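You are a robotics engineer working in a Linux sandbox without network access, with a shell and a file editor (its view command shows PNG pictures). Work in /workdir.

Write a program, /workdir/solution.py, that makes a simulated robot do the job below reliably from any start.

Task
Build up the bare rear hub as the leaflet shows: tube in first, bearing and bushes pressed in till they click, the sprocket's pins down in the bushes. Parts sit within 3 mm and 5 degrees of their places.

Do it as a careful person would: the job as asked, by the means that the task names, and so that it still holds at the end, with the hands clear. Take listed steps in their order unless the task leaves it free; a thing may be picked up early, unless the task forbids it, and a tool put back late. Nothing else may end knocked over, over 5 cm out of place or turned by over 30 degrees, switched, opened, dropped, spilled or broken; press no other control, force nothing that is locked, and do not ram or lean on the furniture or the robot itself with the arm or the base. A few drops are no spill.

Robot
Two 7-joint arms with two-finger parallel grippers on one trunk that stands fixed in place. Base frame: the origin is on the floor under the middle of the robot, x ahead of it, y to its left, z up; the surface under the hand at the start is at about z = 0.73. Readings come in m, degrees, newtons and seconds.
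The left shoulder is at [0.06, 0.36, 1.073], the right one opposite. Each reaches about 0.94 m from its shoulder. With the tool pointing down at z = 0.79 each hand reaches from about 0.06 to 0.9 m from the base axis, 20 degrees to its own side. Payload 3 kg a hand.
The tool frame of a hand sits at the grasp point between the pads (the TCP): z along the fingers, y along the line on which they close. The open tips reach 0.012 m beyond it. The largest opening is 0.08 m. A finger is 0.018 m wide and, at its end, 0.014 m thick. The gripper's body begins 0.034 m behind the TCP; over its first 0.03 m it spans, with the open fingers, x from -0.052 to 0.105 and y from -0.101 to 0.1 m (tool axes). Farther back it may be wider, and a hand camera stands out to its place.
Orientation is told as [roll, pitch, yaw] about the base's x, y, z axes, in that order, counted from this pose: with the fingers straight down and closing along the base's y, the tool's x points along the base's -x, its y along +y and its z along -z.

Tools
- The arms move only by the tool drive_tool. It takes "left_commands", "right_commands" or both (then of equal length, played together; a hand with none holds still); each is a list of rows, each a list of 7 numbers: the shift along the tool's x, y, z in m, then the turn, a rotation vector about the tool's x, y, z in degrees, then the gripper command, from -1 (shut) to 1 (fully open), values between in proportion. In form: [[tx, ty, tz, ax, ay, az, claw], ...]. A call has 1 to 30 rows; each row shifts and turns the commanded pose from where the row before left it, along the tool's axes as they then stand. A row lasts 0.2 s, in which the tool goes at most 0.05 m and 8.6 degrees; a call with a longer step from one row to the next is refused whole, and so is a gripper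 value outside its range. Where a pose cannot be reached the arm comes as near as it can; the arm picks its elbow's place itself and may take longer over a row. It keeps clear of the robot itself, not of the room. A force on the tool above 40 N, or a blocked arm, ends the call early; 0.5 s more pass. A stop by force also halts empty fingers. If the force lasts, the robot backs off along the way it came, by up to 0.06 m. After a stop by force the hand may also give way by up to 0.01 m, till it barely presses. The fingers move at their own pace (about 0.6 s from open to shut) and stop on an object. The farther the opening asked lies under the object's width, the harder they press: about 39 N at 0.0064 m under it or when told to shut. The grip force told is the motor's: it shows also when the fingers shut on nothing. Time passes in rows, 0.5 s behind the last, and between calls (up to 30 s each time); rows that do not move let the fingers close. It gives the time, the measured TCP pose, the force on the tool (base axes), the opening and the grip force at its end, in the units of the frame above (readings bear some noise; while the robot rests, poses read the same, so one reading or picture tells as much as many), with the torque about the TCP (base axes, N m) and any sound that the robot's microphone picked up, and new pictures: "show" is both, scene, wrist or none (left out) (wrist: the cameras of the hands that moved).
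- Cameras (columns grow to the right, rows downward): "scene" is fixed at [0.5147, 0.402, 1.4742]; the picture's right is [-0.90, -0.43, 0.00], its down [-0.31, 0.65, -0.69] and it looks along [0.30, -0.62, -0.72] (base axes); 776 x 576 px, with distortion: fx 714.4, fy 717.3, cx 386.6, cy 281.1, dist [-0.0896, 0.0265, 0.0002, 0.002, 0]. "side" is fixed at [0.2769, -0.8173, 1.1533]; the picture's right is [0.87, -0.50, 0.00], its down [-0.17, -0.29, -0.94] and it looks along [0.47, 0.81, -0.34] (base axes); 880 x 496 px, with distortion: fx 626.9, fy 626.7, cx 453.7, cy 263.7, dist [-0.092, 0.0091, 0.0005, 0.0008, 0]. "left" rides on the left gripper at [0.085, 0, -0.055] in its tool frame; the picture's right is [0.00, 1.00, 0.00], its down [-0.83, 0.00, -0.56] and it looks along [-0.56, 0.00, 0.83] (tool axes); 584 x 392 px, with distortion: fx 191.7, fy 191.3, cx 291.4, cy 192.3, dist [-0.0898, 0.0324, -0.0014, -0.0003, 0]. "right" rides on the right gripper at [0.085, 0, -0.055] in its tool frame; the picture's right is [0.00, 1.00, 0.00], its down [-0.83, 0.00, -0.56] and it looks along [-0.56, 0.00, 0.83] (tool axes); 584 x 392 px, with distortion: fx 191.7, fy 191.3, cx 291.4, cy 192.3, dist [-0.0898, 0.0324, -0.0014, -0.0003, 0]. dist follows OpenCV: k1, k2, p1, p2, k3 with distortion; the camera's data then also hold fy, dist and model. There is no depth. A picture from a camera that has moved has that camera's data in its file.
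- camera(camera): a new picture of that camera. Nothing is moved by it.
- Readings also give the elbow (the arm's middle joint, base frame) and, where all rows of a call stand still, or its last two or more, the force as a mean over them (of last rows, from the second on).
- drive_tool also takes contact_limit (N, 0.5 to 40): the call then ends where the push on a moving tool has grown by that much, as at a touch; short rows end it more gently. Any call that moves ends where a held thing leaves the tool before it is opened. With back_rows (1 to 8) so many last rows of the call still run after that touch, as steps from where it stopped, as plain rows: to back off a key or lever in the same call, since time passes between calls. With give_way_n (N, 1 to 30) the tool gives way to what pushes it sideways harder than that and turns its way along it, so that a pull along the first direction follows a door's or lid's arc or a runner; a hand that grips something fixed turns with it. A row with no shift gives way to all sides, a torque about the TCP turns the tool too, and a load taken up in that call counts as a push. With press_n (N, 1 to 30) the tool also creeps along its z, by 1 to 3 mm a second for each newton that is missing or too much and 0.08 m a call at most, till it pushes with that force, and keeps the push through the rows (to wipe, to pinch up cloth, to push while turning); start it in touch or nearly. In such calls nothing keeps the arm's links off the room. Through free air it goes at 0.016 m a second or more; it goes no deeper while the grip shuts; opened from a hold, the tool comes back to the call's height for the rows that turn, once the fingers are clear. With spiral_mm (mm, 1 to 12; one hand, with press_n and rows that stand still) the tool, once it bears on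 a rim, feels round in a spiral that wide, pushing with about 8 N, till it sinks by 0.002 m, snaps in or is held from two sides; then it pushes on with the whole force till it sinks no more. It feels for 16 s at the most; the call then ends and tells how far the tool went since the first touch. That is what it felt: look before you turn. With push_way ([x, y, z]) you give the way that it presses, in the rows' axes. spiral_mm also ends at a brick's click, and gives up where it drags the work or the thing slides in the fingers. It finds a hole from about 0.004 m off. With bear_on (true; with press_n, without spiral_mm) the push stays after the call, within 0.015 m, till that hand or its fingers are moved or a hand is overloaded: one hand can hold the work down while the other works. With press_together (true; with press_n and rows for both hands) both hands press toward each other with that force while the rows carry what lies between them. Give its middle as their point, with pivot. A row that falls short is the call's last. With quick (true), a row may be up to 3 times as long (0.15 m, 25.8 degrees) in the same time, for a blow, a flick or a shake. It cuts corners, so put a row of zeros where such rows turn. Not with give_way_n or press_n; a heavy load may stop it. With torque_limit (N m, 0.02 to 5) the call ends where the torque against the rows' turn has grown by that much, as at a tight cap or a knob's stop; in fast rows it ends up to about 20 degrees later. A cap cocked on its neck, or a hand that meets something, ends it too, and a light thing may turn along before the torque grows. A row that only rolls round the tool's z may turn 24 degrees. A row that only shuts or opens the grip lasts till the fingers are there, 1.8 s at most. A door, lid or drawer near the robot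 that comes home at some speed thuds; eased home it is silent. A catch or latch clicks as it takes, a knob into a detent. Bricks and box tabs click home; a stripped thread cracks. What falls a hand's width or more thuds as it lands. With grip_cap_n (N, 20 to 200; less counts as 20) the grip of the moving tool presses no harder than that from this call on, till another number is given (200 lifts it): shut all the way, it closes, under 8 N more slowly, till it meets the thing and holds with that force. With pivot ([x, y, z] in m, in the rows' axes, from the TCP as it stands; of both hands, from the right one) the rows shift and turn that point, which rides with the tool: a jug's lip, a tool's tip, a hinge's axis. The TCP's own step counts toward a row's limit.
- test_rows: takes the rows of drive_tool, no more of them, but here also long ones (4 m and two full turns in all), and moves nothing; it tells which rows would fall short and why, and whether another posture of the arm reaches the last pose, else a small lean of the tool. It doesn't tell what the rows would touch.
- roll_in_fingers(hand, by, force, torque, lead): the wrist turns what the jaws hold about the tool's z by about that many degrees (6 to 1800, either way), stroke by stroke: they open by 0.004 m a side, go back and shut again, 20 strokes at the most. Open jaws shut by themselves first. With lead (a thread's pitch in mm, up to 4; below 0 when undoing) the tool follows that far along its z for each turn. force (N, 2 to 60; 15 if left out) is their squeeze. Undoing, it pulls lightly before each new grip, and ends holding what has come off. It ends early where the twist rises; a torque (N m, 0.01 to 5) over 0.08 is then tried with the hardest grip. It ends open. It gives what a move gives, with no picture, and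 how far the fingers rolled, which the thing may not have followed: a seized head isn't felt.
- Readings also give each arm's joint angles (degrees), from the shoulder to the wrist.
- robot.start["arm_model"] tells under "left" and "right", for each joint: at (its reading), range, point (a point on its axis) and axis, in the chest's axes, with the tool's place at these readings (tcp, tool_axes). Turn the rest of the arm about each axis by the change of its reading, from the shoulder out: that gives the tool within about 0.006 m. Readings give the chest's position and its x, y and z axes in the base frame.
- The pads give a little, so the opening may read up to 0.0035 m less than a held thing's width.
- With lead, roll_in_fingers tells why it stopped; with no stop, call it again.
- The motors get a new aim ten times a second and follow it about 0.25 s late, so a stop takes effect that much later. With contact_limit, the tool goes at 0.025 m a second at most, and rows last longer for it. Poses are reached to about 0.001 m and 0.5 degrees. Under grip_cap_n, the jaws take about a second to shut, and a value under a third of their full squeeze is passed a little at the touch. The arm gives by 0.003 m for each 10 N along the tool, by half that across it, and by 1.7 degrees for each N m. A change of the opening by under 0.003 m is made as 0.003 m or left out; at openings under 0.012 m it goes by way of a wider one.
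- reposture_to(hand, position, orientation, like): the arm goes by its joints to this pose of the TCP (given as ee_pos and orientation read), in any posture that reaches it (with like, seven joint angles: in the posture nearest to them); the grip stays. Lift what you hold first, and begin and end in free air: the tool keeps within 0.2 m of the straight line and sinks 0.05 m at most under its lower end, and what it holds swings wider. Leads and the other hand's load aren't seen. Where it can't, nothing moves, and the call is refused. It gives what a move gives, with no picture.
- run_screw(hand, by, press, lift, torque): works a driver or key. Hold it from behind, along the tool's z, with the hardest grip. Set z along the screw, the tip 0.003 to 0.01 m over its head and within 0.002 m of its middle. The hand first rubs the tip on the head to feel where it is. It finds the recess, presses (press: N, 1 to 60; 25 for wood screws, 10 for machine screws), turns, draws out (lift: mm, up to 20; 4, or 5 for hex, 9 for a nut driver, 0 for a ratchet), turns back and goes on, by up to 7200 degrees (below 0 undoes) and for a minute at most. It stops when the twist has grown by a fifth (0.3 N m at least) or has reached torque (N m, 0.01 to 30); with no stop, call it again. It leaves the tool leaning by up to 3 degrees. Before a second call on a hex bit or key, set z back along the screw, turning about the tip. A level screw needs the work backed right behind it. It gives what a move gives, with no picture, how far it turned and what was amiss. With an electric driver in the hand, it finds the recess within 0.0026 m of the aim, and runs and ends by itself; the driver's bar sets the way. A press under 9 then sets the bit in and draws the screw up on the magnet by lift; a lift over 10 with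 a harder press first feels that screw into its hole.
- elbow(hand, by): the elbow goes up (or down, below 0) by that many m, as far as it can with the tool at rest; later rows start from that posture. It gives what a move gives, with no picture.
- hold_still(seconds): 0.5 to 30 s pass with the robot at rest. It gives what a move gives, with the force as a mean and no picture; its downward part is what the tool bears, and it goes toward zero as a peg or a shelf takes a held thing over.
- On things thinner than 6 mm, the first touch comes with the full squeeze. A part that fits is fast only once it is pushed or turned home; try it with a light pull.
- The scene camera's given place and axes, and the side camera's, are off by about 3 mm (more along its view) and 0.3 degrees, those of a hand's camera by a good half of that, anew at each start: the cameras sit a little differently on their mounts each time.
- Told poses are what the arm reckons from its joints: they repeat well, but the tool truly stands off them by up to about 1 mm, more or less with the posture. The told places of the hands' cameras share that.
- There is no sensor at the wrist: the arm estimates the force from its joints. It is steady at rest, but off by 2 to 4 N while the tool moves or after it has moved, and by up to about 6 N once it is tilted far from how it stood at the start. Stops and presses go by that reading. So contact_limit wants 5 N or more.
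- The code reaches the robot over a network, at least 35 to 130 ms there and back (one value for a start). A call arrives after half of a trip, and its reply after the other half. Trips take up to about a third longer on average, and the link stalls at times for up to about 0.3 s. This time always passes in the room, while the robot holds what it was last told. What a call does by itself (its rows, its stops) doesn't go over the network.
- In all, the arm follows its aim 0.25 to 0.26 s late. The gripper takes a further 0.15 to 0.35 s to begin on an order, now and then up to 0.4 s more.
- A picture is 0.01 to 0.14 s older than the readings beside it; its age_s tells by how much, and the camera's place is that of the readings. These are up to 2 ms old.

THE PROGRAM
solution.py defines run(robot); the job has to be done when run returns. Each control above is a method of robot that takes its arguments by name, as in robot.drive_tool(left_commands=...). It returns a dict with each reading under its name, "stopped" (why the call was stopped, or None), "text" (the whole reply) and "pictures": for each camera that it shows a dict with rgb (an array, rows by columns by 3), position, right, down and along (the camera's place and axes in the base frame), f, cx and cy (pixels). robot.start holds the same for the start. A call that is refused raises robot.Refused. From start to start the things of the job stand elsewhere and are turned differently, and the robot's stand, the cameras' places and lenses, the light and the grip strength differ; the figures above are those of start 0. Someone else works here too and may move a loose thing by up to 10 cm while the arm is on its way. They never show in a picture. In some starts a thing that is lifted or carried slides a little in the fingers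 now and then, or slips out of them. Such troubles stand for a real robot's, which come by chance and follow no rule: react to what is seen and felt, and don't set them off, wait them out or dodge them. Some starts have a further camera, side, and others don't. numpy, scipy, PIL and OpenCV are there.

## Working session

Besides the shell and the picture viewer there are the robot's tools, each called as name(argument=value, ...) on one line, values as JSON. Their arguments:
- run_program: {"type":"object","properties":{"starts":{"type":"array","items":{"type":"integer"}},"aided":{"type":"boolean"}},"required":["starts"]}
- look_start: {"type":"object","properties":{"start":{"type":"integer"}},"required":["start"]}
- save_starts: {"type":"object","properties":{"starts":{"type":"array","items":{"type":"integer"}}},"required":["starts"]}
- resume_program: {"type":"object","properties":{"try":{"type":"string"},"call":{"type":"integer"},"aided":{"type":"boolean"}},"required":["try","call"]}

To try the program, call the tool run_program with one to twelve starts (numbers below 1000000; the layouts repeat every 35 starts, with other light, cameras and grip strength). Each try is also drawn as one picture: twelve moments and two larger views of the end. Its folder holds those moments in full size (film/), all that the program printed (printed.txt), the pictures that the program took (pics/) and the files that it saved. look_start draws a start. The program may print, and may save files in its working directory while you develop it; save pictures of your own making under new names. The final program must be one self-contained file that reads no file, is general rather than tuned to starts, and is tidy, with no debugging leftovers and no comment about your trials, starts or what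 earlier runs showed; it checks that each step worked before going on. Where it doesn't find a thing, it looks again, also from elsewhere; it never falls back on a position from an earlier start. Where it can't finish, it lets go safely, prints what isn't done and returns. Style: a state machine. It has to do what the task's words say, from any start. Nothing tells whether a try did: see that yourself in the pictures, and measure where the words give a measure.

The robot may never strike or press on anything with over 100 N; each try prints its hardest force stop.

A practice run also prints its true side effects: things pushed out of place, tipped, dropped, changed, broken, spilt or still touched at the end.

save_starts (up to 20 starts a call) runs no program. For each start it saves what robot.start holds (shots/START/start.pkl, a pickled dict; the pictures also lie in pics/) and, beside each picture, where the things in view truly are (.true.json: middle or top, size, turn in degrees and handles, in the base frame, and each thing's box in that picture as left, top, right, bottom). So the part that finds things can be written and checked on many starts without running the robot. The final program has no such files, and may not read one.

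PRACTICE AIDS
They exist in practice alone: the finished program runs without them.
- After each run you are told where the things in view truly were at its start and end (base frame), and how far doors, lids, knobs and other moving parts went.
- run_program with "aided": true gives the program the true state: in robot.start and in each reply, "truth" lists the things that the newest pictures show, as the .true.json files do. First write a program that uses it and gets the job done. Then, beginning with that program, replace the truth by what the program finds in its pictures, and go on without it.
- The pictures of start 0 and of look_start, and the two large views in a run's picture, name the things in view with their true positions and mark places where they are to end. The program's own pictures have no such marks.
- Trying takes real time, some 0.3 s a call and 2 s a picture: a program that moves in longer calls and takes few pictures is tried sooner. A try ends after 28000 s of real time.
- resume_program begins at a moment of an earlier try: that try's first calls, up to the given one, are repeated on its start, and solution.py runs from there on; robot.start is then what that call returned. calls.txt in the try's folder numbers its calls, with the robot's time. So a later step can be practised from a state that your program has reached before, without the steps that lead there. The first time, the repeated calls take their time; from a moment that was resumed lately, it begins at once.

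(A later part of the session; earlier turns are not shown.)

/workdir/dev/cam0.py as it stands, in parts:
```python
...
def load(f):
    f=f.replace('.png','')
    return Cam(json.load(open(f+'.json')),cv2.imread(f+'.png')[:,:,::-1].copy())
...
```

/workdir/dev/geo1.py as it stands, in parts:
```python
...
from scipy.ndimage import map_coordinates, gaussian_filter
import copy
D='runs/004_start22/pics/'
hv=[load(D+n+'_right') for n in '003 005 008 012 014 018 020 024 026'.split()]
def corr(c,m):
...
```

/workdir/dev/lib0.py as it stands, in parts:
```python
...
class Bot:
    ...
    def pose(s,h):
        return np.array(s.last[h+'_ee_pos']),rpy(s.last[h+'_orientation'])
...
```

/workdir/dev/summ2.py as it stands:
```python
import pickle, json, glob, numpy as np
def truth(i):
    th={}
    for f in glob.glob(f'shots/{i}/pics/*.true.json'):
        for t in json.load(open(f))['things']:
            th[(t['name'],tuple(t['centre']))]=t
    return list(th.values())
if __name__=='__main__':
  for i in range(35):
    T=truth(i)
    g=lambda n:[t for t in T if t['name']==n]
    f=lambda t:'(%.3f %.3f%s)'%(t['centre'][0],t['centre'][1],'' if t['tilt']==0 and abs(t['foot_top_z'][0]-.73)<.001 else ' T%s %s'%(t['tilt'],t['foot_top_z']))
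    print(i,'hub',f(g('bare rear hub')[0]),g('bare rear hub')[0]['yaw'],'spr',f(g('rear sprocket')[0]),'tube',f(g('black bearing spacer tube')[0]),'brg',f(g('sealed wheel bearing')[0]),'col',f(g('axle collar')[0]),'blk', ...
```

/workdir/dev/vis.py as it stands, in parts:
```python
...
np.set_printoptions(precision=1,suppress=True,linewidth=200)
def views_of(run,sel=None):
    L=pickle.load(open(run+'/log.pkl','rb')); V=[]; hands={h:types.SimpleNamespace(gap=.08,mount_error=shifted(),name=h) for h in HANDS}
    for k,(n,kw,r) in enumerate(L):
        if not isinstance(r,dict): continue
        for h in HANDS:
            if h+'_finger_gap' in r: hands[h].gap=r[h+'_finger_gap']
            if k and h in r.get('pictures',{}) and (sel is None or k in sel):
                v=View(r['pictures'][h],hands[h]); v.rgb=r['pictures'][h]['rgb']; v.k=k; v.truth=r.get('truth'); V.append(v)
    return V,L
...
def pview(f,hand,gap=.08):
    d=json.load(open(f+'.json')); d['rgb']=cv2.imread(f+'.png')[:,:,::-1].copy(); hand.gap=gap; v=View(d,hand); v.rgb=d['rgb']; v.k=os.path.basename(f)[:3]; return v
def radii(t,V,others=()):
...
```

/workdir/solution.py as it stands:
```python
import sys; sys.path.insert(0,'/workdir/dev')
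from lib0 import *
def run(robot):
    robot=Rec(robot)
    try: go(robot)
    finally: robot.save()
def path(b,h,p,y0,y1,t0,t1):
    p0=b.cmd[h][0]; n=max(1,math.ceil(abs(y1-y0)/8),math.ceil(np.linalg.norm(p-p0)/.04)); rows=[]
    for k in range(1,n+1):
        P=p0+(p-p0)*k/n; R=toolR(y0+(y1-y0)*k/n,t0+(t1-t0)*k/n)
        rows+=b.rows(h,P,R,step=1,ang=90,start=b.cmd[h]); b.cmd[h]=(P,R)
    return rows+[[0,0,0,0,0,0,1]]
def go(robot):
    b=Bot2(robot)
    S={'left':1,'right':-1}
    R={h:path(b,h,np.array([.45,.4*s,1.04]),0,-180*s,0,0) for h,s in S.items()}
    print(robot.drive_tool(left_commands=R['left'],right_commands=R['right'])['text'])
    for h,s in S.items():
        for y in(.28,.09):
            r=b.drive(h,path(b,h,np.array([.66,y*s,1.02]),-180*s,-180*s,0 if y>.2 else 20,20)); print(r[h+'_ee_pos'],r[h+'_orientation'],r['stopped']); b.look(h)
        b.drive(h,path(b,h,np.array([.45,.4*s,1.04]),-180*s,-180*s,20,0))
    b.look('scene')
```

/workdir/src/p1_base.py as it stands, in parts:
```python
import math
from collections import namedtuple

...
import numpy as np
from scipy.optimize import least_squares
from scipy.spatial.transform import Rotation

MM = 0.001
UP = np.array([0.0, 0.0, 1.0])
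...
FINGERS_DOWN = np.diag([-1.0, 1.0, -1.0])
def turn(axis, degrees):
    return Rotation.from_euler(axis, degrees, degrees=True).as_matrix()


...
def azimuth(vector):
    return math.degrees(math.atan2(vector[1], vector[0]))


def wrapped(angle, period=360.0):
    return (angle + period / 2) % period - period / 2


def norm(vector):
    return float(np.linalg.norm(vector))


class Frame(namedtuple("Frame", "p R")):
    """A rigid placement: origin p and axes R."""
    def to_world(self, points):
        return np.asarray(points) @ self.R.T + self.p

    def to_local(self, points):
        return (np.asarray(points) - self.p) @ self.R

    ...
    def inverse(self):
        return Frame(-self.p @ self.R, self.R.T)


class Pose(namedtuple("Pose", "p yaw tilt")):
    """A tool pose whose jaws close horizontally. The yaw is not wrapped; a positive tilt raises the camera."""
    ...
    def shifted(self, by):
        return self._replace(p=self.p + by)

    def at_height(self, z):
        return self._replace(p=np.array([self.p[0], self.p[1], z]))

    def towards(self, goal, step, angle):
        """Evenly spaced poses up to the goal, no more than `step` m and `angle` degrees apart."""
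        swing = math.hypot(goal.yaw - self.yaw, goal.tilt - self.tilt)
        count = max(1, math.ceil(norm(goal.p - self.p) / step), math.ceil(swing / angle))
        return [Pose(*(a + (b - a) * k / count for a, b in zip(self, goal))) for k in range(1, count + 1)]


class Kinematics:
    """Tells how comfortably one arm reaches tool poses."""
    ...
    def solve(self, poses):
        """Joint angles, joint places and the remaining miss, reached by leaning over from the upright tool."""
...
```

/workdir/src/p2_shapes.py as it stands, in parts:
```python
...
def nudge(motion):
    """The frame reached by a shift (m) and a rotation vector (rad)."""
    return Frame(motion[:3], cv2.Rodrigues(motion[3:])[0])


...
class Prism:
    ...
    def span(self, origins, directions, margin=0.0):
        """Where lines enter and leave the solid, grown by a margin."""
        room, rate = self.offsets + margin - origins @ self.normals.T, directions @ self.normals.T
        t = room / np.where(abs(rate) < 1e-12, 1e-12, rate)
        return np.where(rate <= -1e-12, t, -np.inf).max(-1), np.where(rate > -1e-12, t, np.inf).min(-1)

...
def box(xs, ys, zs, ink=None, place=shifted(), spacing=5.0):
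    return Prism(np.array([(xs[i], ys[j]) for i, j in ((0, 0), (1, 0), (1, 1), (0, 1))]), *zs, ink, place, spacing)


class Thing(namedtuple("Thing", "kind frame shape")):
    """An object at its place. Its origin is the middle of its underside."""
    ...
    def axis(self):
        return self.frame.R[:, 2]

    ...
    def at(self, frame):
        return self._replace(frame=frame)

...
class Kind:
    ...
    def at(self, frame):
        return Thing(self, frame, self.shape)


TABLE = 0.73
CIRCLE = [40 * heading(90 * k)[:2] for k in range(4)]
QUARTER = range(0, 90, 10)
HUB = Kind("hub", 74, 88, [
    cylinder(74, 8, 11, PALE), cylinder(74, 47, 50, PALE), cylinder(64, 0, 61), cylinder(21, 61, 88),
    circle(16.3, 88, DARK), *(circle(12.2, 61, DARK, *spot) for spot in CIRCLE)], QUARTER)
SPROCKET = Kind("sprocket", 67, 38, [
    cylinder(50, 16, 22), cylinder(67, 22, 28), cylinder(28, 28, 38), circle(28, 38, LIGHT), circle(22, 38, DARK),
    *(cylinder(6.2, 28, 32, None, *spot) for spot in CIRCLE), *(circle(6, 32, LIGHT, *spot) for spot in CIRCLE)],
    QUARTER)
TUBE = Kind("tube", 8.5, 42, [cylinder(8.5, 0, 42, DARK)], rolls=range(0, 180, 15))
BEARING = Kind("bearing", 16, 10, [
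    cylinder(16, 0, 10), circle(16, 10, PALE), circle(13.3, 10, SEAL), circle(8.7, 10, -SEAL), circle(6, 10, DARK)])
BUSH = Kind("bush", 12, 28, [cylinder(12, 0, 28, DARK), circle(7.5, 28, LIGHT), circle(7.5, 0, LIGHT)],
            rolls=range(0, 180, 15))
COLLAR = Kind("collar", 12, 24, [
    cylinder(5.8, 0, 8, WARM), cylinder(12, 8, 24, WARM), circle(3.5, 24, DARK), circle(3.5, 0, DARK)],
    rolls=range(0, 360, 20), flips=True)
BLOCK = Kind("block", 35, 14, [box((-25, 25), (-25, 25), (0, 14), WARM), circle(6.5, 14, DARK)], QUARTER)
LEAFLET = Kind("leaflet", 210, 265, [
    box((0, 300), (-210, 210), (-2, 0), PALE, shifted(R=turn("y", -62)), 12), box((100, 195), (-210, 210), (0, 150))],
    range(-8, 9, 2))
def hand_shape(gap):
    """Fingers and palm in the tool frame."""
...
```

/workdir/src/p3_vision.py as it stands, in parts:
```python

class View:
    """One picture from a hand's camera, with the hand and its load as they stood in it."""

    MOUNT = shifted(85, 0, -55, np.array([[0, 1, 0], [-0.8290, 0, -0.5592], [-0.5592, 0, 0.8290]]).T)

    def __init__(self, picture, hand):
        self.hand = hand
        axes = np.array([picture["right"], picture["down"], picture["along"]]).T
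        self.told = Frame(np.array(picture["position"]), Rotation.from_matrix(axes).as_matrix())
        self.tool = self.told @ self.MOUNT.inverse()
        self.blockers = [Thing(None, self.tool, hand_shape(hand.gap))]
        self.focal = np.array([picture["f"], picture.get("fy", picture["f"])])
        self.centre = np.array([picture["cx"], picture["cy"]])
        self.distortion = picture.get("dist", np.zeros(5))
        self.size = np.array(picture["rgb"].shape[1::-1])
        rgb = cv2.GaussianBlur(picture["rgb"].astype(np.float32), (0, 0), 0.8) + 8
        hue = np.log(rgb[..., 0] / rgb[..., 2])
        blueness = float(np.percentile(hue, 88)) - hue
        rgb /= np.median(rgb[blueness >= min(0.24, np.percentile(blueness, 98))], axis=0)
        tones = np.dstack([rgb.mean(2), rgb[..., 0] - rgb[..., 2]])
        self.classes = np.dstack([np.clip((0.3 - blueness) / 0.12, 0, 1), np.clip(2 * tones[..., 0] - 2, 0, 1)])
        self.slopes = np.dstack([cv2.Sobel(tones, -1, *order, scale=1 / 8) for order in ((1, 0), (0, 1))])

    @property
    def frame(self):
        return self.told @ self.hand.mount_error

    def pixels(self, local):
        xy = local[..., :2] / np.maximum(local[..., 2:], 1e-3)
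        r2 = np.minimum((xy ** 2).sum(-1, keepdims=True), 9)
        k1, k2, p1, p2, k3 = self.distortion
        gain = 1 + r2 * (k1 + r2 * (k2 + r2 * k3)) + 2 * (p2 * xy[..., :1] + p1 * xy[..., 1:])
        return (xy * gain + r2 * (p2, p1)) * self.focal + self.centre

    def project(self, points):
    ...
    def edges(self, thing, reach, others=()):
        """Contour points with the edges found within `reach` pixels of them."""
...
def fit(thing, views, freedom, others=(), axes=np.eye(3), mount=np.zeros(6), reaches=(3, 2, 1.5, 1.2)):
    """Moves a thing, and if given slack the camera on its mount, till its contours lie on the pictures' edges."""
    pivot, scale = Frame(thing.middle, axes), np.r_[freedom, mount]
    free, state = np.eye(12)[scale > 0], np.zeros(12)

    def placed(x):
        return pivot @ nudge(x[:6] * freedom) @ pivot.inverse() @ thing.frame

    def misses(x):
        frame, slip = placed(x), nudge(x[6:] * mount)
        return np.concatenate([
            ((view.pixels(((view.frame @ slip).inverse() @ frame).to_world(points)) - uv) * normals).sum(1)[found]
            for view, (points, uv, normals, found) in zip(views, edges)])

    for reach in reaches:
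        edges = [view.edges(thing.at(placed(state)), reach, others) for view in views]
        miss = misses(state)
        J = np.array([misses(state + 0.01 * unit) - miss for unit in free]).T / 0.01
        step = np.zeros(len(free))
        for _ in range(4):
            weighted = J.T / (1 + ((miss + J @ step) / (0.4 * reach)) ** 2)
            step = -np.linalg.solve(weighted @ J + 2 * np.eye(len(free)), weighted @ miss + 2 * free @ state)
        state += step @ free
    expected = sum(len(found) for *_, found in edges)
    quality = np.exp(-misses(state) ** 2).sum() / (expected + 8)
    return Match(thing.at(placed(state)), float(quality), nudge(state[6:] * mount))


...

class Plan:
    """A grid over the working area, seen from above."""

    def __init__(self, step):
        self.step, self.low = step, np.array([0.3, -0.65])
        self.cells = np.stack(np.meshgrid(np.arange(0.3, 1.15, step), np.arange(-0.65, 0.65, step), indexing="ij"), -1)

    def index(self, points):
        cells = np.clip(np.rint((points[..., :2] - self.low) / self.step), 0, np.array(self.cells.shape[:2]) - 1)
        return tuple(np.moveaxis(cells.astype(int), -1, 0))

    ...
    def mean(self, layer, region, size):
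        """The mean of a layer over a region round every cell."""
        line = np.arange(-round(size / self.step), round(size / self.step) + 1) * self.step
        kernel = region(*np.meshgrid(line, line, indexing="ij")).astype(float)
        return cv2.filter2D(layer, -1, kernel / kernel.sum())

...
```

View /workdir/dev/t.png

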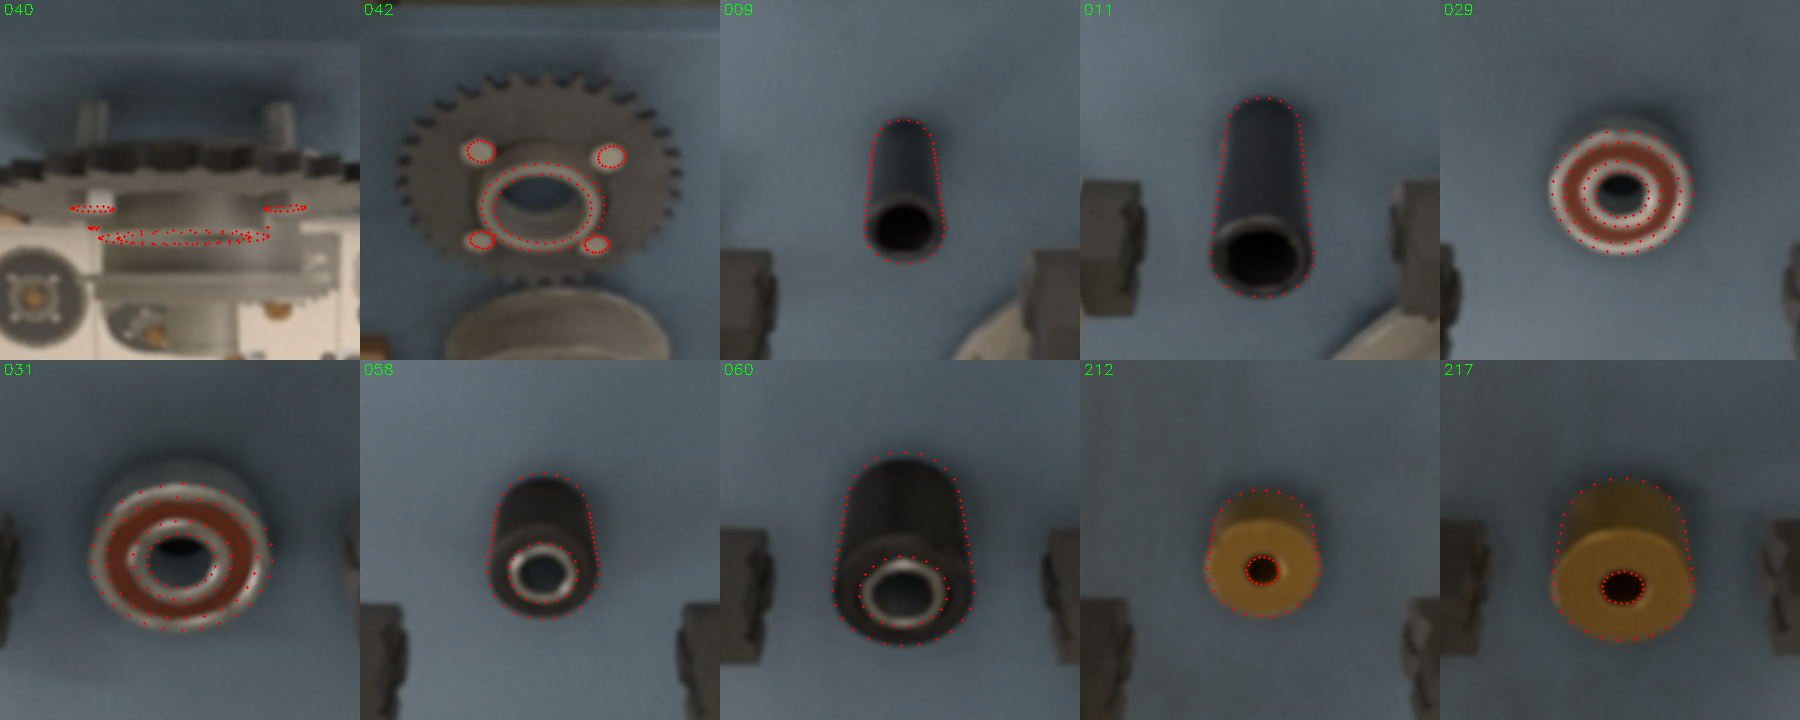

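```bash
cd /workdir; cat > dev/t_m.py <<'E'
from vis import *
np.set_printoptions(precision=2)
def tool(r,h): return Frame(np.array(r[h+'_ee_pos']),Rotation.from_euler('xyz',r[h+'_orientation'],degrees=True).as_matrix()@FINGERS_DOWN)
def cam(p): return Frame(np.array(p['position']),Rotation.from_matrix(np.array([p['right'],p['down'],p['along']]).T).as_matrix())
A=[]
for i in range(35):
    s=pickle.load(open(f'shots/{i}/start.pkl','rb'))
    for h in HANDS:
        d=tool(s,h).inverse()@cam(s['pictures'][h])@View.MOUNT.inverse(); p=s['pictures'][h]
        A.append([*d.p*1000,*Rotation.from_matrix(d.R).as_rotvec(degrees=True),p['f'],*p['rgb'].shape[:2]])
A=np.array(A); print(A.mean(0),A.std(0),A.min(0),A.max(0),sep='\n')
for s in (0,1,2):
    L=pickle.load(open(f'runs/008_start{s}/log.pkl','rb'))
    for n,kw,r in L:
        if 'left_ee_pos' in r: last=r
        for h in HANDS:
            if h in r['pictures']:
                t=cam(r['pictures'][h])@View.MOUNT.inverse(); T=tool(last,h); print(s,h[0],(t.p-T.p)*1000,Rotation.from_matrix(t.R@T.R.T).as_rotvec(degrees=True),end=' ')
    print()
E
python dev/t_m.py
```

```text
[ -0.15  -0.03  -0.53   0.01  -0.21   0.   191.7  392.   584.  ]
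[0.51 0.56 0.19 0.06 0.06 0.06 0.   0.   0.  ]
[ -1.02  -1.15  -1.1   -0.12  -0.37  -0.12 191.7  392.   584.  ]
[  0.89   0.98  -0.2    0.19  -0.11   0.13 191.7  392.   584.  ]
0 l [ 0.65 -0.17  0.39] [-0.   -0.26 -0.04] 0 r [-0.24 -0.71  0.6 ] [ 0.04 -0.27 -0.03] 0 l [0.1  0.   0.08] [-0.    0.13  0.  ] 0 l [0.5  0.25 0.58] [ 0.02  0.13 -0.02] 0 r [-0.61 -0.41  0.42] [ 0.04  0.15 -0.02] 0 r [-0.51 -0.67  0.42] [ 0.04  0.15 -0.06] 
1 l [ 0.13 -0.75  0.3 ] [-0.04 -0.14 -0.01] 1 r [-0.89 -0.08  0.38] [-0.12 -0.12  0.02] 1 l [-0.39 -0.6   0.37] [-0.11  0.31  0.04] 1 l [-0.16 -0.68  0.35] [-0.06  0.29  0.09] 1 r [-1.24 -0.22  0.73] [-0.05  0.27  0.05] 1 r [-0.95 -0.24  0.94] [-0.08  0.28  0.03] 
2 l [-0.03 -0.34  0.67] [ 0.02 -0.18  0.03] 2 r [-0.67  0.44  0.76] [-0.01 -0.14  0.07] 2 l [-0.41 -0.61  0.19] [-0.07  0.22 -0.  ] 2 l [-0.18 -0.46  0.67] [0.02 0.2  0.07] 2 r [-0.96 -0.02  0.51] [0.01 0.23 0.04] 2 r [-0.93 -0.29  0.68] [0.02 0.21 0.02] 
```

```bash
cd /workdir; python - <<'E'
import re
f='src/p3_vision.py'; s=open(f).read()
s=s.replace('''    MOUNT = shifted(85, 0, -55, np.array([[0, 1, 0], [-0.8290, 0, -0.5592], [-0.5592, 0, 0.8290]]).T)

    def __init__(self, picture, hand):
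        self.hand = hand
        axes = np.array([picture["right"], picture["down"], picture["along"]]).T
        self.told = Frame(np.array(picture["position"]), Rotation.from_matrix(axes).as_matrix())
        self.tool = self.told @ self.MOUNT.inverse()
        self.blockers = [Thing(None, self.tool, hand_shape(hand.gap))]
''','''    def __init__(self, picture, mount_error, gap):
        axes = np.array([picture["right"], picture["down"], picture["along"]]).T
        told = Frame(np.array(picture["position"]), Rotation.from_matrix(axes).as_matrix())
        self.frame, self.tool = told @ mount_error, told @ CAMERA_MOUNT.inverse()
        self.blockers = [Thing(None, self.tool, hand_shape(gap))]
''')
s=s.replace('''    @property
    def frame(self):
        return self.told @ self.hand.mount_error
''','''    def turned_by(self, slip):
        view = copy.copy(self)
        view.frame = self.frame @ slip
        return view
''')
s=s.replace('''        self.classes = np.dstack([np.clip((0.3 - blueness) / 0.12, 0, 1), np.clip(2 * tones[..., 0] - 2, 0, 1)])
''','''        filled = np.maximum((0.3 - blueness) / 0.12, (0.75 - tones[..., 0]) / 0.15)
        self.classes = np.clip(np.dstack([filled, 2 * tones[..., 0] - 2]), 0, 1)
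''')
s=s.replace("edges = [view.edges(thing.at(placed(state)), reach, others) for view in views]","slip = nudge(state[6:] * mount)\n        edges = [view.turned_by(slip).edges(thing.at(placed(state)), reach, others) for view in views]")
s=s.replace("class View:","CAMERA_MOUNT = shifted(85, 0, -55, turn(\"y\", -34.2) @ turn(\"z\", 90))\n\n\nclass View:")
s=s.replace("class Plan:","class Grid:").replace("Plan(","Grid(").replace("plan.","grid.").replace("plan, ","grid, ").replace("plan = ","grid = ")
open(f,'w').write(s)
f='src/p1_base.py'; s=open(f).read(); s=s.replace("import math\n","import copy\nimport math\n").replace("from scipy.optimize import least_squares\n",""); open(f,'w').write(s)
f='dev/vis.py'; s=open(f).read()
s=s.replace("View(r['pictures'][h],hands[h])","View(r['pictures'][h],(mounts or {}).get(h,shifted()),hands[h].gap)").replace("def views_of(run,sel=None)","def views_of(run,sel=None,mounts=None)").replace("hand.gap=gap; v=View(d,hand)","v=View(d,hand.mount_error,gap)").replace("v.k=k;","v.k=k; v.hand=h;")
open(f,'w').write(s)
E
cat > src/p4_arm.py <<'E'


class Setback(Exception):
    """A step did not work out; the job takes a fresh look and goes on from there."""


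class Arm:
    """Moves one arm along poses and keeps track of where it is and what it holds."""

    def __init__(self, robot, name):
        self.robot, self.name = robot, name
        self.kinematics = Kinematics(robot.start, name)
        self.mount_error, self.calibrated = shifted(), False
        self.offset = np.zeros(3)
        self.load, self.clicks = None, 0
        self.read(robot.start)
        self.opening, self.command = self.gap, self.tool
        self.pose = Pose(self.tool.p, azimuth(-self.tool.R[:, 0]), 0.0)

    def read(self, reply):
        angles = reply[self.name + "_orientation"]
        self.measured = Frame(np.array(reply[self.name + "_ee_pos"]),
                              Rotation.from_euler("xyz", angles, degrees=True).as_matrix() @ FINGERS_DOWN)
        self.gap = reply[self.name + "_finger_gap"]
        self.force = np.array(reply[self.name + "_ft_force"])
        self.clicks += any(word in str(reply.get("heard", "")) for word in ("snap", "click"))

    @property
    def tool(self):
        """The tool's frame, reckoned like the places that its camera gives."""
        return Frame(self.measured.p + self.offset, self.measured.R)

    @property
    def held(self):
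        return self.load.at(self.tool @ self.load.frame)

    def drive(self, poses, **options):
        """Plays one row for each pose. Tells whether the rows ran to their end."""
        claw = float(np.clip(self.opening / 0.04 - 1, -1, 1))
        for first in range(0, len(poses), 30):
            rows = []
            for self.pose in poses[first:first + 30]:
                step, self.command = self.command.inverse() @ self.pose.frame, self.pose.frame
                rows.append([*step.p.tolist(), *Rotation.from_matrix(step.R).as_rotvec(degrees=True).tolist(), claw])
            reply = self.robot.drive_tool(**{self.name + "_commands": rows}, **options)
            self.read(reply)
            if reply["stopped"] or norm(self.tool.p - self.command.p) > 4 * MM:
                self.adopt_reading()
            if self.load and self.gap < self.load.kind.width - 5 * MM:
                kind, self.load = self.load.kind, None
                raise Setback(f"the {kind.name} slipped out of the fingers")
            if reply["stopped"]:
                return False
        return True

    def adopt_reading(self):
        tool, yaw = self.tool, self.pose.yaw
        yaw += wrapped(azimuth(tool.R[:, 1]) - 90 - yaw)
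        self.pose = Pose(tool.p, yaw, math.degrees(math.atan2(tool.R[2, 0], -tool.R[2, 2])))
        self.command = tool

    def follow(self, *goals, step=35 * MM):
        """Goes through free air from goal to goal and comes to rest at the last."""
        for remaining in (goals, goals[-1:], goals[-1:]):
            poses = [self.pose]
            for goal in remaining:
                poses += poses[-1].towards(goal, step, 7.5)
            if not self.drive(poses[1:] + poses[-1:]):
                raise Setback(f"the {self.name} arm was stopped on its way")
            if norm(self.tool.p - goals[-1].p) < 4 * MM:
                return
        raise Setback(f"the {self.name} arm fell short of its goal")

    def feel(self, goal, step=1 * MM, limit=8):
        """Moves gently to the goal. Tells whether it got there without a touch."""
        return self.drive(self.pose.towards(goal, step, 2), contact_limit=limit)

    def push(self, force, **options):
        """Presses straight down. Gives the lowest tool frame, then lifts clear."""
        self.drive([self.pose] * 8, press_n=force, push_way=(-UP @ self.command.R).tolist(), **options)
        lowest = self.tool
        self.follow(self.pose.shifted(40 * MM * UP), step=10 * MM)
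        return lowest

    def set_fingers(self, opening):
        self.opening = opening
        self.drive([self.pose])

    def look(self):
        view = View(self.robot.camera(camera=self.name)["pictures"][self.name], self.mount_error, self.gap)
        self.offset = view.tool.p - self.measured.p
        return view
E
grep -h -i "heard" runs/00[56]*/printed.txt | cut -c1-400 | head -3; python - <<'E'
import pickle
print([k for k in pickle.load(open('/workdir/runs/007_start22/log.pkl','rb'))[10][2]])
E
grep -n "press_n" -B3 -A6 runs/006_start22/solution.py | head -60
```

```text
   |time_s: 42.4 | right_ee_pos: [0.7594, -0.1793, 0.8357] | right_orientation: [0.1, 15.0, -169.7] | right_ft_force: [-8.7, -3.1, 27.9] | right_mean force: [-6.91, -2.7, 24.17] | right_moment: [0.0, 0.41, 0.11] | right_finger_gap: 0.0 | right_finger_force: 28.4 | right_joint angles: [-1.2, 44.0, 17.0, 96.5, -25.6, 27.9, -159.2] | heard: snap
   |time_s: 65.2 | right_ee_pos: [0.7881, -0.2075, 0.8124] | right_orientation: [-0.2, 15.0, 136.0] | right_ft_force: [-14.0, -3.6, 29.8] | right_mean force: [-11.48, -2.73, 24.49] | right_moment: [-0.12, 0.12, 0.17] | right_finger_gap: 0.0 | right_finger_force: 28.8 | right_joint angles: [11.9, 50.5, 1.9, 83.3, -22.0, 40.0, -106.8] | heard: snap
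['stopped', 'text', 'taken', 'truth', 'pictures']
15-        b.move(h,[pk[0],pk[1],0.885],Rq,quiet=True); b.fine(h,[pk[0]+off,pk[1],0.832],Rq); tr(b,h,'bush'); print(pk)
16-        r=b.rel(h,[0,0,-.022],step=.004,contact_limit=8); tr(b,h,'bush')
17-        if b.pose(h)[0][2]>.818:
18:            r=b.claw(h,-1,n=3,press_n=10,spiral_mm=5,push_way=list(Rq.T@[0,0,-1.])); tr(b,h,'bush')
19:        r=b.claw(h,-1,n=10,press_n=26,push_way=list(Rq.T@[0,0,-1.])); tr(b,h,'bush')
20-        b.claw(h,-1,n=2)
21-        b.claw(h,gapcmd(.035)); tr(b,h,'bush')
22-        b.sync(h); b.rel(h,[0,0,.04]); b.sync(h)
23-    b.move(h,[hub[0]-.05,hub[1],0.88],toolR(190,30),grip=1); tr(b,h,'bush')
24-    T=tr(b,h,'sprocket'); s=T['sprocket'][0]
25-    c=s['centre']; Rp=toolR(s['yaw']+270,15)
--
30-    Rq=toolR(-89+270,15)
31-    b.move(h,[hub[0],hub[1],0.89],Rq); b.fine(h,[hub[0],hub[1],0.85],Rq); tr(b,h,'sprocket'); b.look('side')
32-    r=b.rel(h,[0,0,-.035],step=.004,contact_limit=8); tr(b,h,'sprocket'); b.look('side')
33:    r=b.claw(h,-1,n=10,press_n=15,push_way=list(Rq.T@[0,0,-1.])); tr(b,h,'sprocket')
34-    b.claw(h,1); tr(b,h,'sprocket'); b.sync(h); b.rel(h,[0,0,.06]); b.sync(h); tr(b,h,'sprocket')
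35-    c=[0.667,-0.396]; Rp=toolR(177,15)
36-    b.move(h,[c[0],c[1],0.88],Rp,grip=gapcmd(.05)); b.fine(h,[c[0],c[1],0.785],Rp); b.look(h)
37-    b.fine(h,[c[0],c[1],0.756],Rp); b.look(h)
38-    b.claw(h,-1); tr(b,h,'collar')
39-    b.move(h,[c[0],c[1],0.89],Rp); tr(b,h,'collar'); b.look('side')
40-    b.move(h,[hub[0],hub[1],0.89],Rq); b.fine(h,[hub[0],hub[1],0.853],Rq); tr(b,h,'collar')
41-    r=b.rel(h,[0,0,-.025],step=.004,contact_limit=8); tr(b,h,'collar')
42:    r=b.claw(h,-1,n=10,press_n=15,push_way=list(Rq.T@[0,0,-1.])); tr(b,h,'collar')
43-    b.claw(h,gapcmd(.04)); tr(b,h,'collar'); b.sync(h); b.rel(h,[0,0,.06]); b.sync(h); tr(b,h,'collar');b.look('side')
```

```bash
cd /workdir; sed -i 's/self.clicks += any(word in str(reply.get("heard", "")) for word in ("snap", "click"))/self.clicks += any("heard" in line and ("snap" in line or "click" in line) for line in reply["text"].splitlines())/' src/p4_arm.py
python - <<'E'
f='/workdir/src/p2_shapes.py'; s=open(f).read()
s=s.replace('''CIRCLE = [''','''BOLT_CIRCLE = [''').replace("in CIRCLE","in BOLT_CIRCLE")
s+='''

HAND_BACK = [box((72, 110), (-14, 14), (-86, -49)), box((30, 80), (-8, 8), (-100, -72)),
             box((-53, -26), (-16, 16), (-85, -47)), box((-48, 48), (-48, 48), (-270, -110), spacing=20)]


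class Grip(namedtuple("Grip", "width level reversible")):
    """How a part is taken: the width between the pads, how far up its axis, and whether both ends are alike."""


GRIPS = {TUBE: Grip(17 * MM, 38 * MM, True), BEARING: Grip(32 * MM, 18 * MM, True), BUSH: Grip(24 * MM, 25 * MM, True),
         SPROCKET: Grip(56 * MM, 42 * MM, False), COLLAR: Grip(24 * MM, 25 * MM, False)}


class Seat(namedtuple("Seat", "kind place depth pressed")):
    """Where a part belongs in the hub's axes, how far below the opening that is, and whether it has to click."""


SEATS = [Seat(TUBE, shifted(z=39), 42 * MM, False), Seat(BEARING, shifted(z=81), 7 * MM, True),
         *(Seat(BUSH, shifted(*spot, 40), 21 * MM, True) for spot in BOLT_CIRCLE),
         Seat(SPROCKET, shifted(z=52), 16 * MM, False), Seat(COLLAR, shifted(z=83), 8 * MM, False)]
'''
open(f,'w').write(s)
f='/workdir/src/p4_arm.py'; s=open(f).read(); s=s.replace("self.load.kind.width","GRIPS[self.load.kind].width"); open(f,'w').write(s)
E
cat > src/p5_plan.py <<'E'


TRAVEL = TABLE + 0.15
CLEARANCE = 1.5 * MM
FINGER_ROOM = 12 * MM
RELEASE_ROOM = 4 * MM
TILTS = range(-50, 71, 5)

Choice = namedtuple("Choice", "cost pose")


def hand_points(*gaps):
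    shape = HAND_BACK + [prism for gap in gaps for prism in hand_shape(gap)]
    points = np.concatenate([np.r_[prism.corners, prism.points] for prism in shape])
    coarseness = np.where(points[:, 2:] > -35 * MM, 2 * MM, 10 * MM)
    return points[np.unique(np.c_[np.floor(points / coarseness), coarseness], axis=0, return_index=True)[1]]


def fingertip(tilt):
    """The lowest edge of the fingers in the tool frame."""
    return np.array([-9 * np.clip(tilt / 5, -1, 1), 0, 12]) * MM


def lowest(thing):
    return min(thing.frame.to_world(prism.corners)[:, 2].min() for prism in thing.shape)


class Terrain:
    """The height of the table and the things on it, widened by a narrow and by a wide safety margin."""

    def __init__(self, things):
        self.grid = Grid(1.5 * MM)
        height = np.full(self.grid.cells.shape[:2], TABLE)
        for thing in things:
            for prism in (prism for prism in thing.shape if prism.solid):
                corners = thing.frame.to_world(prism.corners)
                ends = self.grid.index(np.array([corners.min(0), corners.max(0)]))
                window = tuple(slice(first, last + 1) for first, last in ends)
                floor = np.dstack([self.grid.cells[window], np.zeros_like(height[window])])
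                enter, leave = prism.span(thing.frame.to_local(floor), UP @ thing.frame.R)
                height[window] = np.maximum(height[window], np.where(enter < leave, leave, 0))
        self.narrow, self.wide = (
            cv2.dilate(height, cv2.getStructuringElement(cv2.MORPH_ELLIPSE, (size, size))) for size in (5, 13))

    def overlap(self, poses, points):
        """How far each pose has to rise for the points to clear the narrow and the wide terrain."""
        result = []
        for pose in poses:
            world = pose.frame.to_world(points)
            cells = self.grid.index(world)
            result.append([(layer[cells] - world[:, 2]).max() + CLEARANCE for layer in (self.narrow, self.wide)])
        return np.array(result).reshape(-1, 2).T

    def strain(self, arm, poses):
        """How awkward the poses are for the arm; infinite where it cannot take them."""
        q, joints, miss = arm.kinematics.solve(poses)
        low, high = np.degrees(arm.kinematics.limits.T)
        to_limit = np.minimum(q - low, high - q).min(1)
        stretch = np.linalg.norm(joints[:, 4] - joints[:, 0], axis=1)
        wrist = joints[:, 4, None] + 0.08 * np.r_[np.eye(3), -np.eye(3)]
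        wrist_clear = (wrist[..., 2] > self.wide[self.grid.index(wrist)]).all(1)
        strain = (np.clip(stretch - 0.68, 0, None) / 0.008 + np.clip(20 - to_limit, 0, None) / 4
                  + np.clip(20 - abs(q[:, 5]), 0, None) / 4 + (q[:, 4] / 60) ** 2)
        return np.where((miss < 0.5 * MM) & (to_limit > 5) & (stretch < 0.713) & wrist_clear, strain, np.inf)

    def rate(self, arm, poses, points, most_rise, rise_cost=0.0):
        """Raises poses clear of the terrain, at most by a given height, and prices them."""
        narrow, wide = self.overlap(poses, points)
        rise = np.clip(narrow, 0, None)
        poses = [pose.shifted(up * UP) for pose, up in zip(poses, rise)]
        cost = (rise * rise_cost + np.clip((wide - rise) / (2 * MM), 0, 4)
                + [((pose.tilt - 15) / 12) ** 2 for pose in poses])
        usable = np.flatnonzero(rise <= most_rise)
        if not len(usable):
            return []
        strain = self.strain(arm, [poses[k] for k in usable] + [poses[k].at_height(TRAVEL) for k in usable])
        cost = cost[usable] + strain.reshape(2, -1).max(0)
        return sorted((Choice(c, poses[k]) for c, k in zip(cost, usable) if c < np.inf), key=lambda c: c.cost)

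    def passable(self, arm, poses):
        points = hand_points(arm.opening if arm.load is None else arm.gap)
        if arm.load:
            points = np.concatenate([points, *(arm.load.frame.to_world(prism.corners) for prism in arm.load.shape)])
        return (self.overlap(poses, points)[1] < -4 * MM).all() and np.isfinite(self.strain(arm, poses)).all()


def yaws(arm, point, base=0.0, period=15.0):
    """The yaws base + k * period that lie within the wrist's range at a point."""
    radial, sense = arm.kinematics.radial(point), arm.kinematics.sense
    options = base % period + period * np.arange(-360 // period, 360 // period + 1)
    return [float(yaw) for yaw in options if -110 < sense * (yaw - radial) < 215]


def upright_tilt(load):
    """The tilt at which a load, given in the tool frame, stands upright."""
    return math.degrees(math.atan2(load.axis[0], -load.axis[2]))


def in_hand(thing, pose):
    """A thing in the tool frame; if its ends are alike, with the end nearer to the palm as its top."""
    load = thing.at(pose.inverse() @ thing.frame)
    if GRIPS[thing.kind].reversible and load.axis[2] > 0:
        load = load.at(load.frame @ Frame(thing.kind.height * UP, turn("x", 180)))
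    return load


def grasp_pose(thing, yaw, tilt):
    """Where the tool takes a thing at a given yaw and tilt."""
    pose = Pose(np.zeros(3), yaw, tilt)
    if abs(thing.axis[2]) > 0.5:
        level = (GRIPS[thing.kind].level - thing.kind.height / 2) * np.sign(thing.axis[2])
        return pose._replace(p=thing.middle + thing.axis * max(level, -level))
    along = pose.frame.R @ in_hand(thing, pose.frame).axis
    return pose._replace(p=thing.middle + along * 0.3 * thing.kind.height)


def plan_picks(arm, thing, terrain):
    """The best pick for each way of holding a thing."""
    standing, width = abs(thing.axis[2]) > 0.5, GRIPS[thing.kind].width
    if thing.kind.turned:
        groups = [yaws(arm, thing.middle, azimuth(thing.frame.R[:, 0]) + 45, 90)]
    elif standing:
        groups = [yaws(arm, thing.middle)]
    else:
        groups = [yaws(arm, thing.middle, azimuth(thing.axis), 180)]
    poses = [grasp_pose(thing, yaw, tilt) for yaw in groups[0] for tilt in TILTS if -30 <= tilt <= 45]
    most_rise = 3.5 * MM if standing else 19 * MM - thing.kind.radius
    best = {}
    for choice in terrain.rate(arm, poses, hand_points(width + 2 * FINGER_ROOM, width + FINGER_ROOM), most_rise):
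        best.setdefault(round(upright_tilt(in_hand(thing, choice.pose.frame)) / 5), choice)
    return list(best.values())


def placing_pose(load, point, yaw, tilt):
    """The pose that brings the middle of the load's underside to a point."""
    pose = Pose(np.zeros(3), yaw, tilt)
    return pose._replace(p=point - pose.frame.to_world(load.frame.p))


def plan_insertion(arm, load, hub, seat, terrain):
    """The best pose for letting go of a load in its seat, if there is one."""
    goal, tilt, width = hub.frame @ seat.place, upright_tilt(load), GRIPS[load.kind].width
    if not TILTS[0] <= tilt <= TILTS[-1]:
        return None
    if load.kind.turned:
        spin = azimuth(Pose(goal.p, 0, tilt).frame.R @ load.frame.R[:, 0])
        options = yaws(arm, goal.p, azimuth(goal.R[:, 0]) - spin, 90)
    else:
        options = yaws(arm, goal.p)
    poses = [placing_pose(load, goal.p, yaw, tilt) for yaw in options]
    least_depth = max(2 * MM, seat.depth / 4)
    choices = terrain.rate(arm, poses, hand_points(width, width + 2 * RELEASE_ROOM), seat.depth - least_depth, 400)
    return choices[0] if choices else None


def plan_press(arm, top, terrain):
    """The best pose for pressing on a point with the tips of the shut fingers."""
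    poses = [Pose(top - Pose(top * 0, yaw, tilt).frame.to_world(fingertip(tilt)), yaw, tilt)
             for yaw in yaws(arm, top, arm.pose.yaw) for tilt in range(0, 41, 5)]
    choices = terrain.rate(arm, poses, hand_points(0.0), 0.0)
    return min(choices, key=lambda choice: choice.cost + abs(choice.pose.yaw - arm.pose.yaw) / 60, default=None)


def plan_setting_down(arm, load, spot, terrain):
    """The best pose for leaving a load on the table: upright if it can be, else on its side."""
    width, choices = GRIPS[load.kind].width, []
    points = hand_points(width, width + 2 * FINGER_ROOM)
    upright = upright_tilt(load)
    for tilt in [upright, *TILTS]:
        lean = abs(wrapped(tilt - upright))
        lies = 60 < lean < 105 and len(load.kind.rests) > 1 and not load.kind.turned
        if -45 < tilt < 66 and (lean < 12 * (not load.kind.turned) + 0.1 or lies):
            poses = [placing_pose(load, spot, yaw, tilt) for yaw in yaws(arm, spot, period=30)]
            sink = lowest(load.at(poses[0].frame @ load.frame)) - spot[2]
            extra = 40 + abs(lean - 90) if lies else lean
            choices += [Choice(cost + extra, pose) for cost, pose in
                        terrain.rate(arm, [pose.shifted(-sink * UP) for pose in poses], points, 3 * MM, 2000)[:1]]
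    return min(choices, key=lambda choice: choice.cost, default=None)


def viewpoint(target, yaw, tilt, angle, z=TRAVEL):
    """The pose at height z from which the camera sees the target at an angle inward from the fingers' direction."""
    tool = Pose(np.array([0, 0, z]), yaw, tilt).frame
    eye, ray = tool.to_world(CAMERA_MOUNT.p), tool.R @ turn("y", -angle) @ UP
    return Pose(target - eye - ray * (target[2] - eye[2]) / ray[2] + tool.p, yaw, tilt)
E
python - <<'E'
f='/workdir/src/p5_plan.py'; s=open(f).read()
s=s.replace('''    if thing.kind.turned:
        groups = [yaws(arm, thing.middle, azimuth(thing.frame.R[:, 0]) + 45, 90)]
    elif standing:
        groups = [yaws(arm, thing.middle)]
    else:
        groups = [yaws(arm, thing.middle, azimuth(thing.axis), 180)]
    poses = [grasp_pose(thing, yaw, tilt) for yaw in groups[0] for''','''    poses = [grasp_pose(thing, yaw, tilt) for yaw in grasp_yaws(arm, thing) for''')
s=s.replace('''def plan_picks(''','''def grasp_yaws(arm, thing):
    """The jaws close between the sprocket's bolts, and across the axis of a part that lies on its side."""
    if thing.kind.turned:
        return yaws(arm, thing.middle, azimuth(thing.frame.R[:, 0]) + 45, 90)
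    if abs(thing.axis[2]) < 0.5:
        return yaws(arm, thing.middle, azimuth(thing.axis), 180)
    return yaws(arm, thing.middle)


def plan_picks(''')
s=s.replace('''        level = (GRIPS[thing.kind].level - thing.kind.height / 2) * np.sign(thing.axis[2])
        return pose._replace(p=thing.middle + thing.axis * max(level, -level))
''','''        level = GRIPS[thing.kind].level - thing.kind.height / 2
        return pose._replace(p=thing.middle + thing.axis * (level if thing.axis[2] > 0 else -level / 2))
''')
open(f,'w').write(s)
E
cat > dev/t_plan.py <<'E'
from vis import *
exec(''.join(open(f).read() for f in sorted(glob.glob('/workdir/src/p[45]*.py'))))
from summ2 import truth
def world(i):
    T=truth(i); out=[]; K={k.name:k for k in (HUB,SPROCKET,TUBE,BEARING,BUSH,COLLAR,BLOCK)}
    for t in T:
        k=K.get(t['name'].split()[-1])
        if k: out.append(k.at(Frame(np.array([*t['centre'][:2],.73]),turn('z',t['yaw']+(0 if k is BLOCK else 45)))))
    return out
LEAF={0:(.942,-.15,0),9:(.889,-.152,0),20:(.807,-.096,-45)}
if __name__=='__main__':
  print(len(hand_points(.04)),len(hand_points(.04,.03)))
  for i in map(int,sys.argv[1:]):
    W=world(i); hub=[t for t in W if t.kind is HUB][0]; blk=[t for t in W if t.kind is BLOCK]
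    lf=LEAF.get(i) or ((blk[0].frame.p[0] if blk else .825)+.114,hub.frame.p[1],0); W.append(LEAFLET.at(Frame(np.array([lf[0],lf[1],.73]),turn('z',lf[2]))))
    rob=types.SimpleNamespace(start=pickle.load(open(f'shots/{i}/start.pkl','rb'))); arms=[Arm(rob,h) for h in HANDS]; t0=time.time(); line=[]
    for kind in (TUBE,BEARING,BUSH,SPROCKET,COLLAR):
        for seat in [s for s in SEATS if s.kind is kind]:
            best=None
            for th in [t for t in W if t.kind is kind]:
                ter=Terrain([t for t in W if t is not th])
                for a in arms:
                    for c in plan_picks(a,th,ter):
                        if best and c.cost>best[0]: continue
                        p=plan_insertion(a,in_hand(th,c.pose.frame),hub,seat,ter)
                        if p and (best is None or c.cost+p.cost<best[0]): best=(c.cost+p.cost,a,th,c,p)
            if best is None: line.append(kind.name+' NONE'); continue
            _,a,th,c,p=best; W=[t for t in W if t is not th]; ld=in_hand(th,c.pose.frame)
            dep=(hub.frame@seat.place).p[2]+seat.depth-p.pose.frame.to_world(ld.frame.p)[2]
            line.append('%s %s t%d y%d/%d c%.0f+%.0f d%.0f'%(kind.name[:3],a.name[0],c.pose.tilt,c.pose.yaw,p.pose.yaw,c.cost,p.cost,dep*1000))
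            W.append(Thing(HUB,hub.frame@seat.place,kind.shape))
    print(i,round(time.time()-t0),' | '.join(line))
E
python dev/t_plan.py 0 20
```

```text
745 989
0 17 tub r t20 y210/195 c1+11 d15 | bearing NONE | bus r t30 y30/150 c2+12 d5 | bush NONE | bus r t15 y15/135 c0+5 d10 | bus r t0 y120/45 c2+6 d12 | spr r t15 y17/184 c0+4 d16 | col r t15 y15/195 c0+0 d8
20 7 tub l t15 y-15/-30 c0+11 d16 | bea r t15 y30/210 c0+2 d3 | bus l t15 y-195/75 c0+5 d10 | bus r t15 y105/165 c0+5 d10 | bus l t40 y-180/-105 c8+14 d9 | bush NONE | spr r t15 y50/211 c0+4 d16 | col l t15 y-225/-30 c0+0 d8
```

```bash
cd /workdir; python - <<'E'
f='/workdir/src/p2_shapes.py'; s=open(f).read()
s=s.replace('''"""How a part is taken: the width between the pads, how far up its axis, and whether both ends are alike."""''','''"""How a part is taken: its width, the fingertips' height over its underside, and whether its ends are alike."""''')
s=s.replace('''{TUBE: Grip(17 * MM, 38 * MM, True), BEARING: Grip(32 * MM, 18 * MM, True), BUSH: Grip(24 * MM, 25 * MM, True),
         SPROCKET: Grip(56 * MM, 42 * MM, False), COLLAR: Grip(24 * MM, 25 * MM, False)}''','''{TUBE: Grip(17 * MM, 24 * MM, True), BEARING: Grip(32 * MM, 5 * MM, True), BUSH: Grip(24 * MM, 13 * MM, True),
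         SPROCKET: Grip(56 * MM, 29.5 * MM, False), COLLAR: Grip(24 * MM, 11.5 * MM, False)}''')
open(f,'w').write(s)
f='/workdir/src/p5_plan.py'; s=open(f).read()
s=s.replace('''        level = GRIPS[thing.kind].level - thing.kind.height / 2
        return pose._replace(p=thing.middle + thing.axis * (level if thing.axis[2] > 0 else -level / 2))
''','''        level = GRIPS[thing.kind].level - thing.kind.height / 2 if thing.axis[2] > 0 else -4 * MM
        return pose._replace(p=thing.middle + (level - pose.frame.to_world(fingertip(tilt))[2]) * UP)
''')
s=s.replace("+ (q[:, 4] / 60) ** 2)","+ (q[:, 4] / 60) ** 2 + abs(q[:, 6] + 160) / 200)")
open(f,'w').write(s)
E
cat > dev/t_plan2.py <<'E'
from t_plan import *
for i in map(int,sys.argv[1:]):
    W=world(i); hub=[t for t in W if t.kind is HUB][0]; blk=[t for t in W if t.kind is BLOCK]
    lf=LEAF.get(i) or ((blk[0].frame.p[0] if blk else .825)+.114,hub.frame.p[1],0); W.append(LEAFLET.at(Frame(np.array([lf[0],lf[1],.73]),turn('z',lf[2]))))
    rob=types.SimpleNamespace(start=pickle.load(open(f'shots/{i}/start.pkl','rb'))); arms=[Arm(rob,h) for h in HANDS]
    ter=Terrain(W+[s.kind.at(hub.frame@s.place) for s in SEATS[:2]])
    for seat in SEATS[2:6]:
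        for a in arms:
            o=[]
            for t in range(-30,46,5):
                b=BUSH.at(Frame(np.array([.6,0,.73]),np.eye(3))); ld=in_hand(b,grasp_pose(b,0,t).frame); p=plan_insertion(a,ld,hub,seat,ter)
                if p: o.append('%d:%.0f/%.0f'%(t,p.cost,1000*(.791-p.pose.frame.to_world(ld.frame.p)[2])))
            print(i,(hub.frame@seat.place).p[:2]*1000,a.name[0],*o)
    for th in W:
        if th.kind is BUSH:
            ter=Terrain([t for t in W if t is not th])
            print('  pick',th.frame.p[:2]*1000,[(a.name[0],sorted(c.pose.tilt for c in plan_picks(a,th,ter))) for a in arms])
E
python dev/t_plan2.py 0 20
```

```text
0 [ 863.2 -157.2] l
0 [ 863.2 -157.2] r -30:25/8 30:11/8
0 [ 859.2 -100.8] l
0 [ 859.2 -100.8] r -25:22/8 25:13/8
0 [ 802.8 -104.8] l -30:26/11 30:13/12
0 [ 802.8 -104.8] r -30:23/11 -25:20/12 -20:17/12 -15:11/12 -10:10/12 -5:9/12 0:8/12 5:6/12 10:5/12 15:4/12 20:8/12 25:9/12 30:10/12 35:11/12 40:13/12 45:15/12
0 [ 806.8 -161.2] l
0 [ 806.8 -161.2] r -30:22/11 -25:19/12 -20:17/12 -15:15/12 -10:9/12 -5:7/12 0:7/12 5:8/12 10:10/12 15:10/12 20:11/12 25:13/12
  pick [ 694. -198.] [('l', [-25, -20, 20, 25, 35]), ('r', [-30, -25, -20, -15, -10, -5, 0, 5, 10, 15, 20, 25, 30, 35, 40, 45])]
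  pick [638. -76.] [('l', [-30, -25, -20, -15, -10, -5, 0, 5, 10, 15, 20, 25, 30, 35, 40, 45]), ('r', [-30, -25, -20, -15, -10, -5, 0, 5, 10, 15, 20, 25, 30, 35, 40, 45])]
  pick [ 686. -135.] [('l', [-30, -25, -20, -15, -10, -5, 5, 10, 15, 20, 25, 30, 35, 40, 45]), ('r', [-30, -25, -20, -15, -10, -5, 0, 5, 10, 15, 20, 25, 30, 35, 40, 45])]
  pick [709.  -7.] [('l', [-30, -25, -20, -15, -10, -5, 0, 5, 10, 15, 20, 25, 30, 35, 40, 45]), ('r', [-30, -25, -20, -15, -10, -5, 0, 5, 10, 15, 20, 25, 30, 35, 40, 45])]
20 [700.7 129.8] l -30:22/12 -25:19/12 -20:13/12 -15:10/12 -10:8/12 -5:7/12 0:6/12 5:5/12 10:4/12 15:4/12 20:5/12 25:7/12 30:10/12 35:11/12 40:14/12 45:16/12
20 [700.7 129.8] r -30:22/12 -25:17/12 -20:14/12 -15:11/12 -10:11/12 -5:11/12 5:16/12
20 [652.2 100.7] l -30:20/12 -25:17/12 -20:14/12 -15:10/12 -10:8/12 -5:7/12 0:5/12 5:5/12 10:4/12 15:5/12 20:6/12 25:7/12 30:9/12 35:13/12 40:15/12
20 [652.2 100.7] r -30:23/12 -25:20/12 -20:17/12 -15:11/12 -10:9/12 -5:7/12 0:6/12 5:5/12 10:4/12 15:4/12 20:8/12 25:9/12 30:10/12 35:11/12 40:13/12 45:15/12
20 [681.3  52.2] l -30:22/12 -25:17/12 -20:14/12 -15:11/12 -10:9/12 -5:7/12 0:6/12 5:5/12 10:4/12 15:5/12 20:7/12 25:8/12 30:10/12 35:11/12 40:13/12 45:15/12
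20 [681.3  52.2] r -30:22/12 -25:19/12 -20:17/12 -15:15/12 -10:9/12 -5:7/12 0:6/12 5:5/12 10:6/12 15:7/12 20:11/12
20 [729.8  81.3] l -30:26/12 -25:21/12 -20:15/12 -15:11/12 -10:8/12 -5:7/12 0:5/12 5:5/12 10:4/12 15:4/12 20:6/12 25:9/12 30:13/12 35:14/12 40:15/10 45:17/6
20 [729.8  81.3] r -30:22/12 -25:18/12 -20:14/12 -15:12/12 -10:11/12 -5:11/12 5:8/12 10:6/12 15:5/12 20:5/12 25:7/12 30:8/12 35:10/12 40:12/10 45:15/6
  pick [733. -47.] [('l', [-25, -20, -15, -10, -5, 0, 5, 10, 15, 20, 25, 30, 35, 40, 45]), ('r', [-30, -25, -20, -15, -10, -5, 0, 5, 10, 15, 20, 25, 30, 35])]
  pick [828. 238.] [('l', [-30, -25, -20, -15, -10, -5, 0, 5, 10, 15, 20, 25, 30, 35, 40, 45]), ('r', [])]
  pick [858.  70.] [('l', []), ('r', [])]
  pick [839.   8.] [('l', [40]), ('r', [45])]
```

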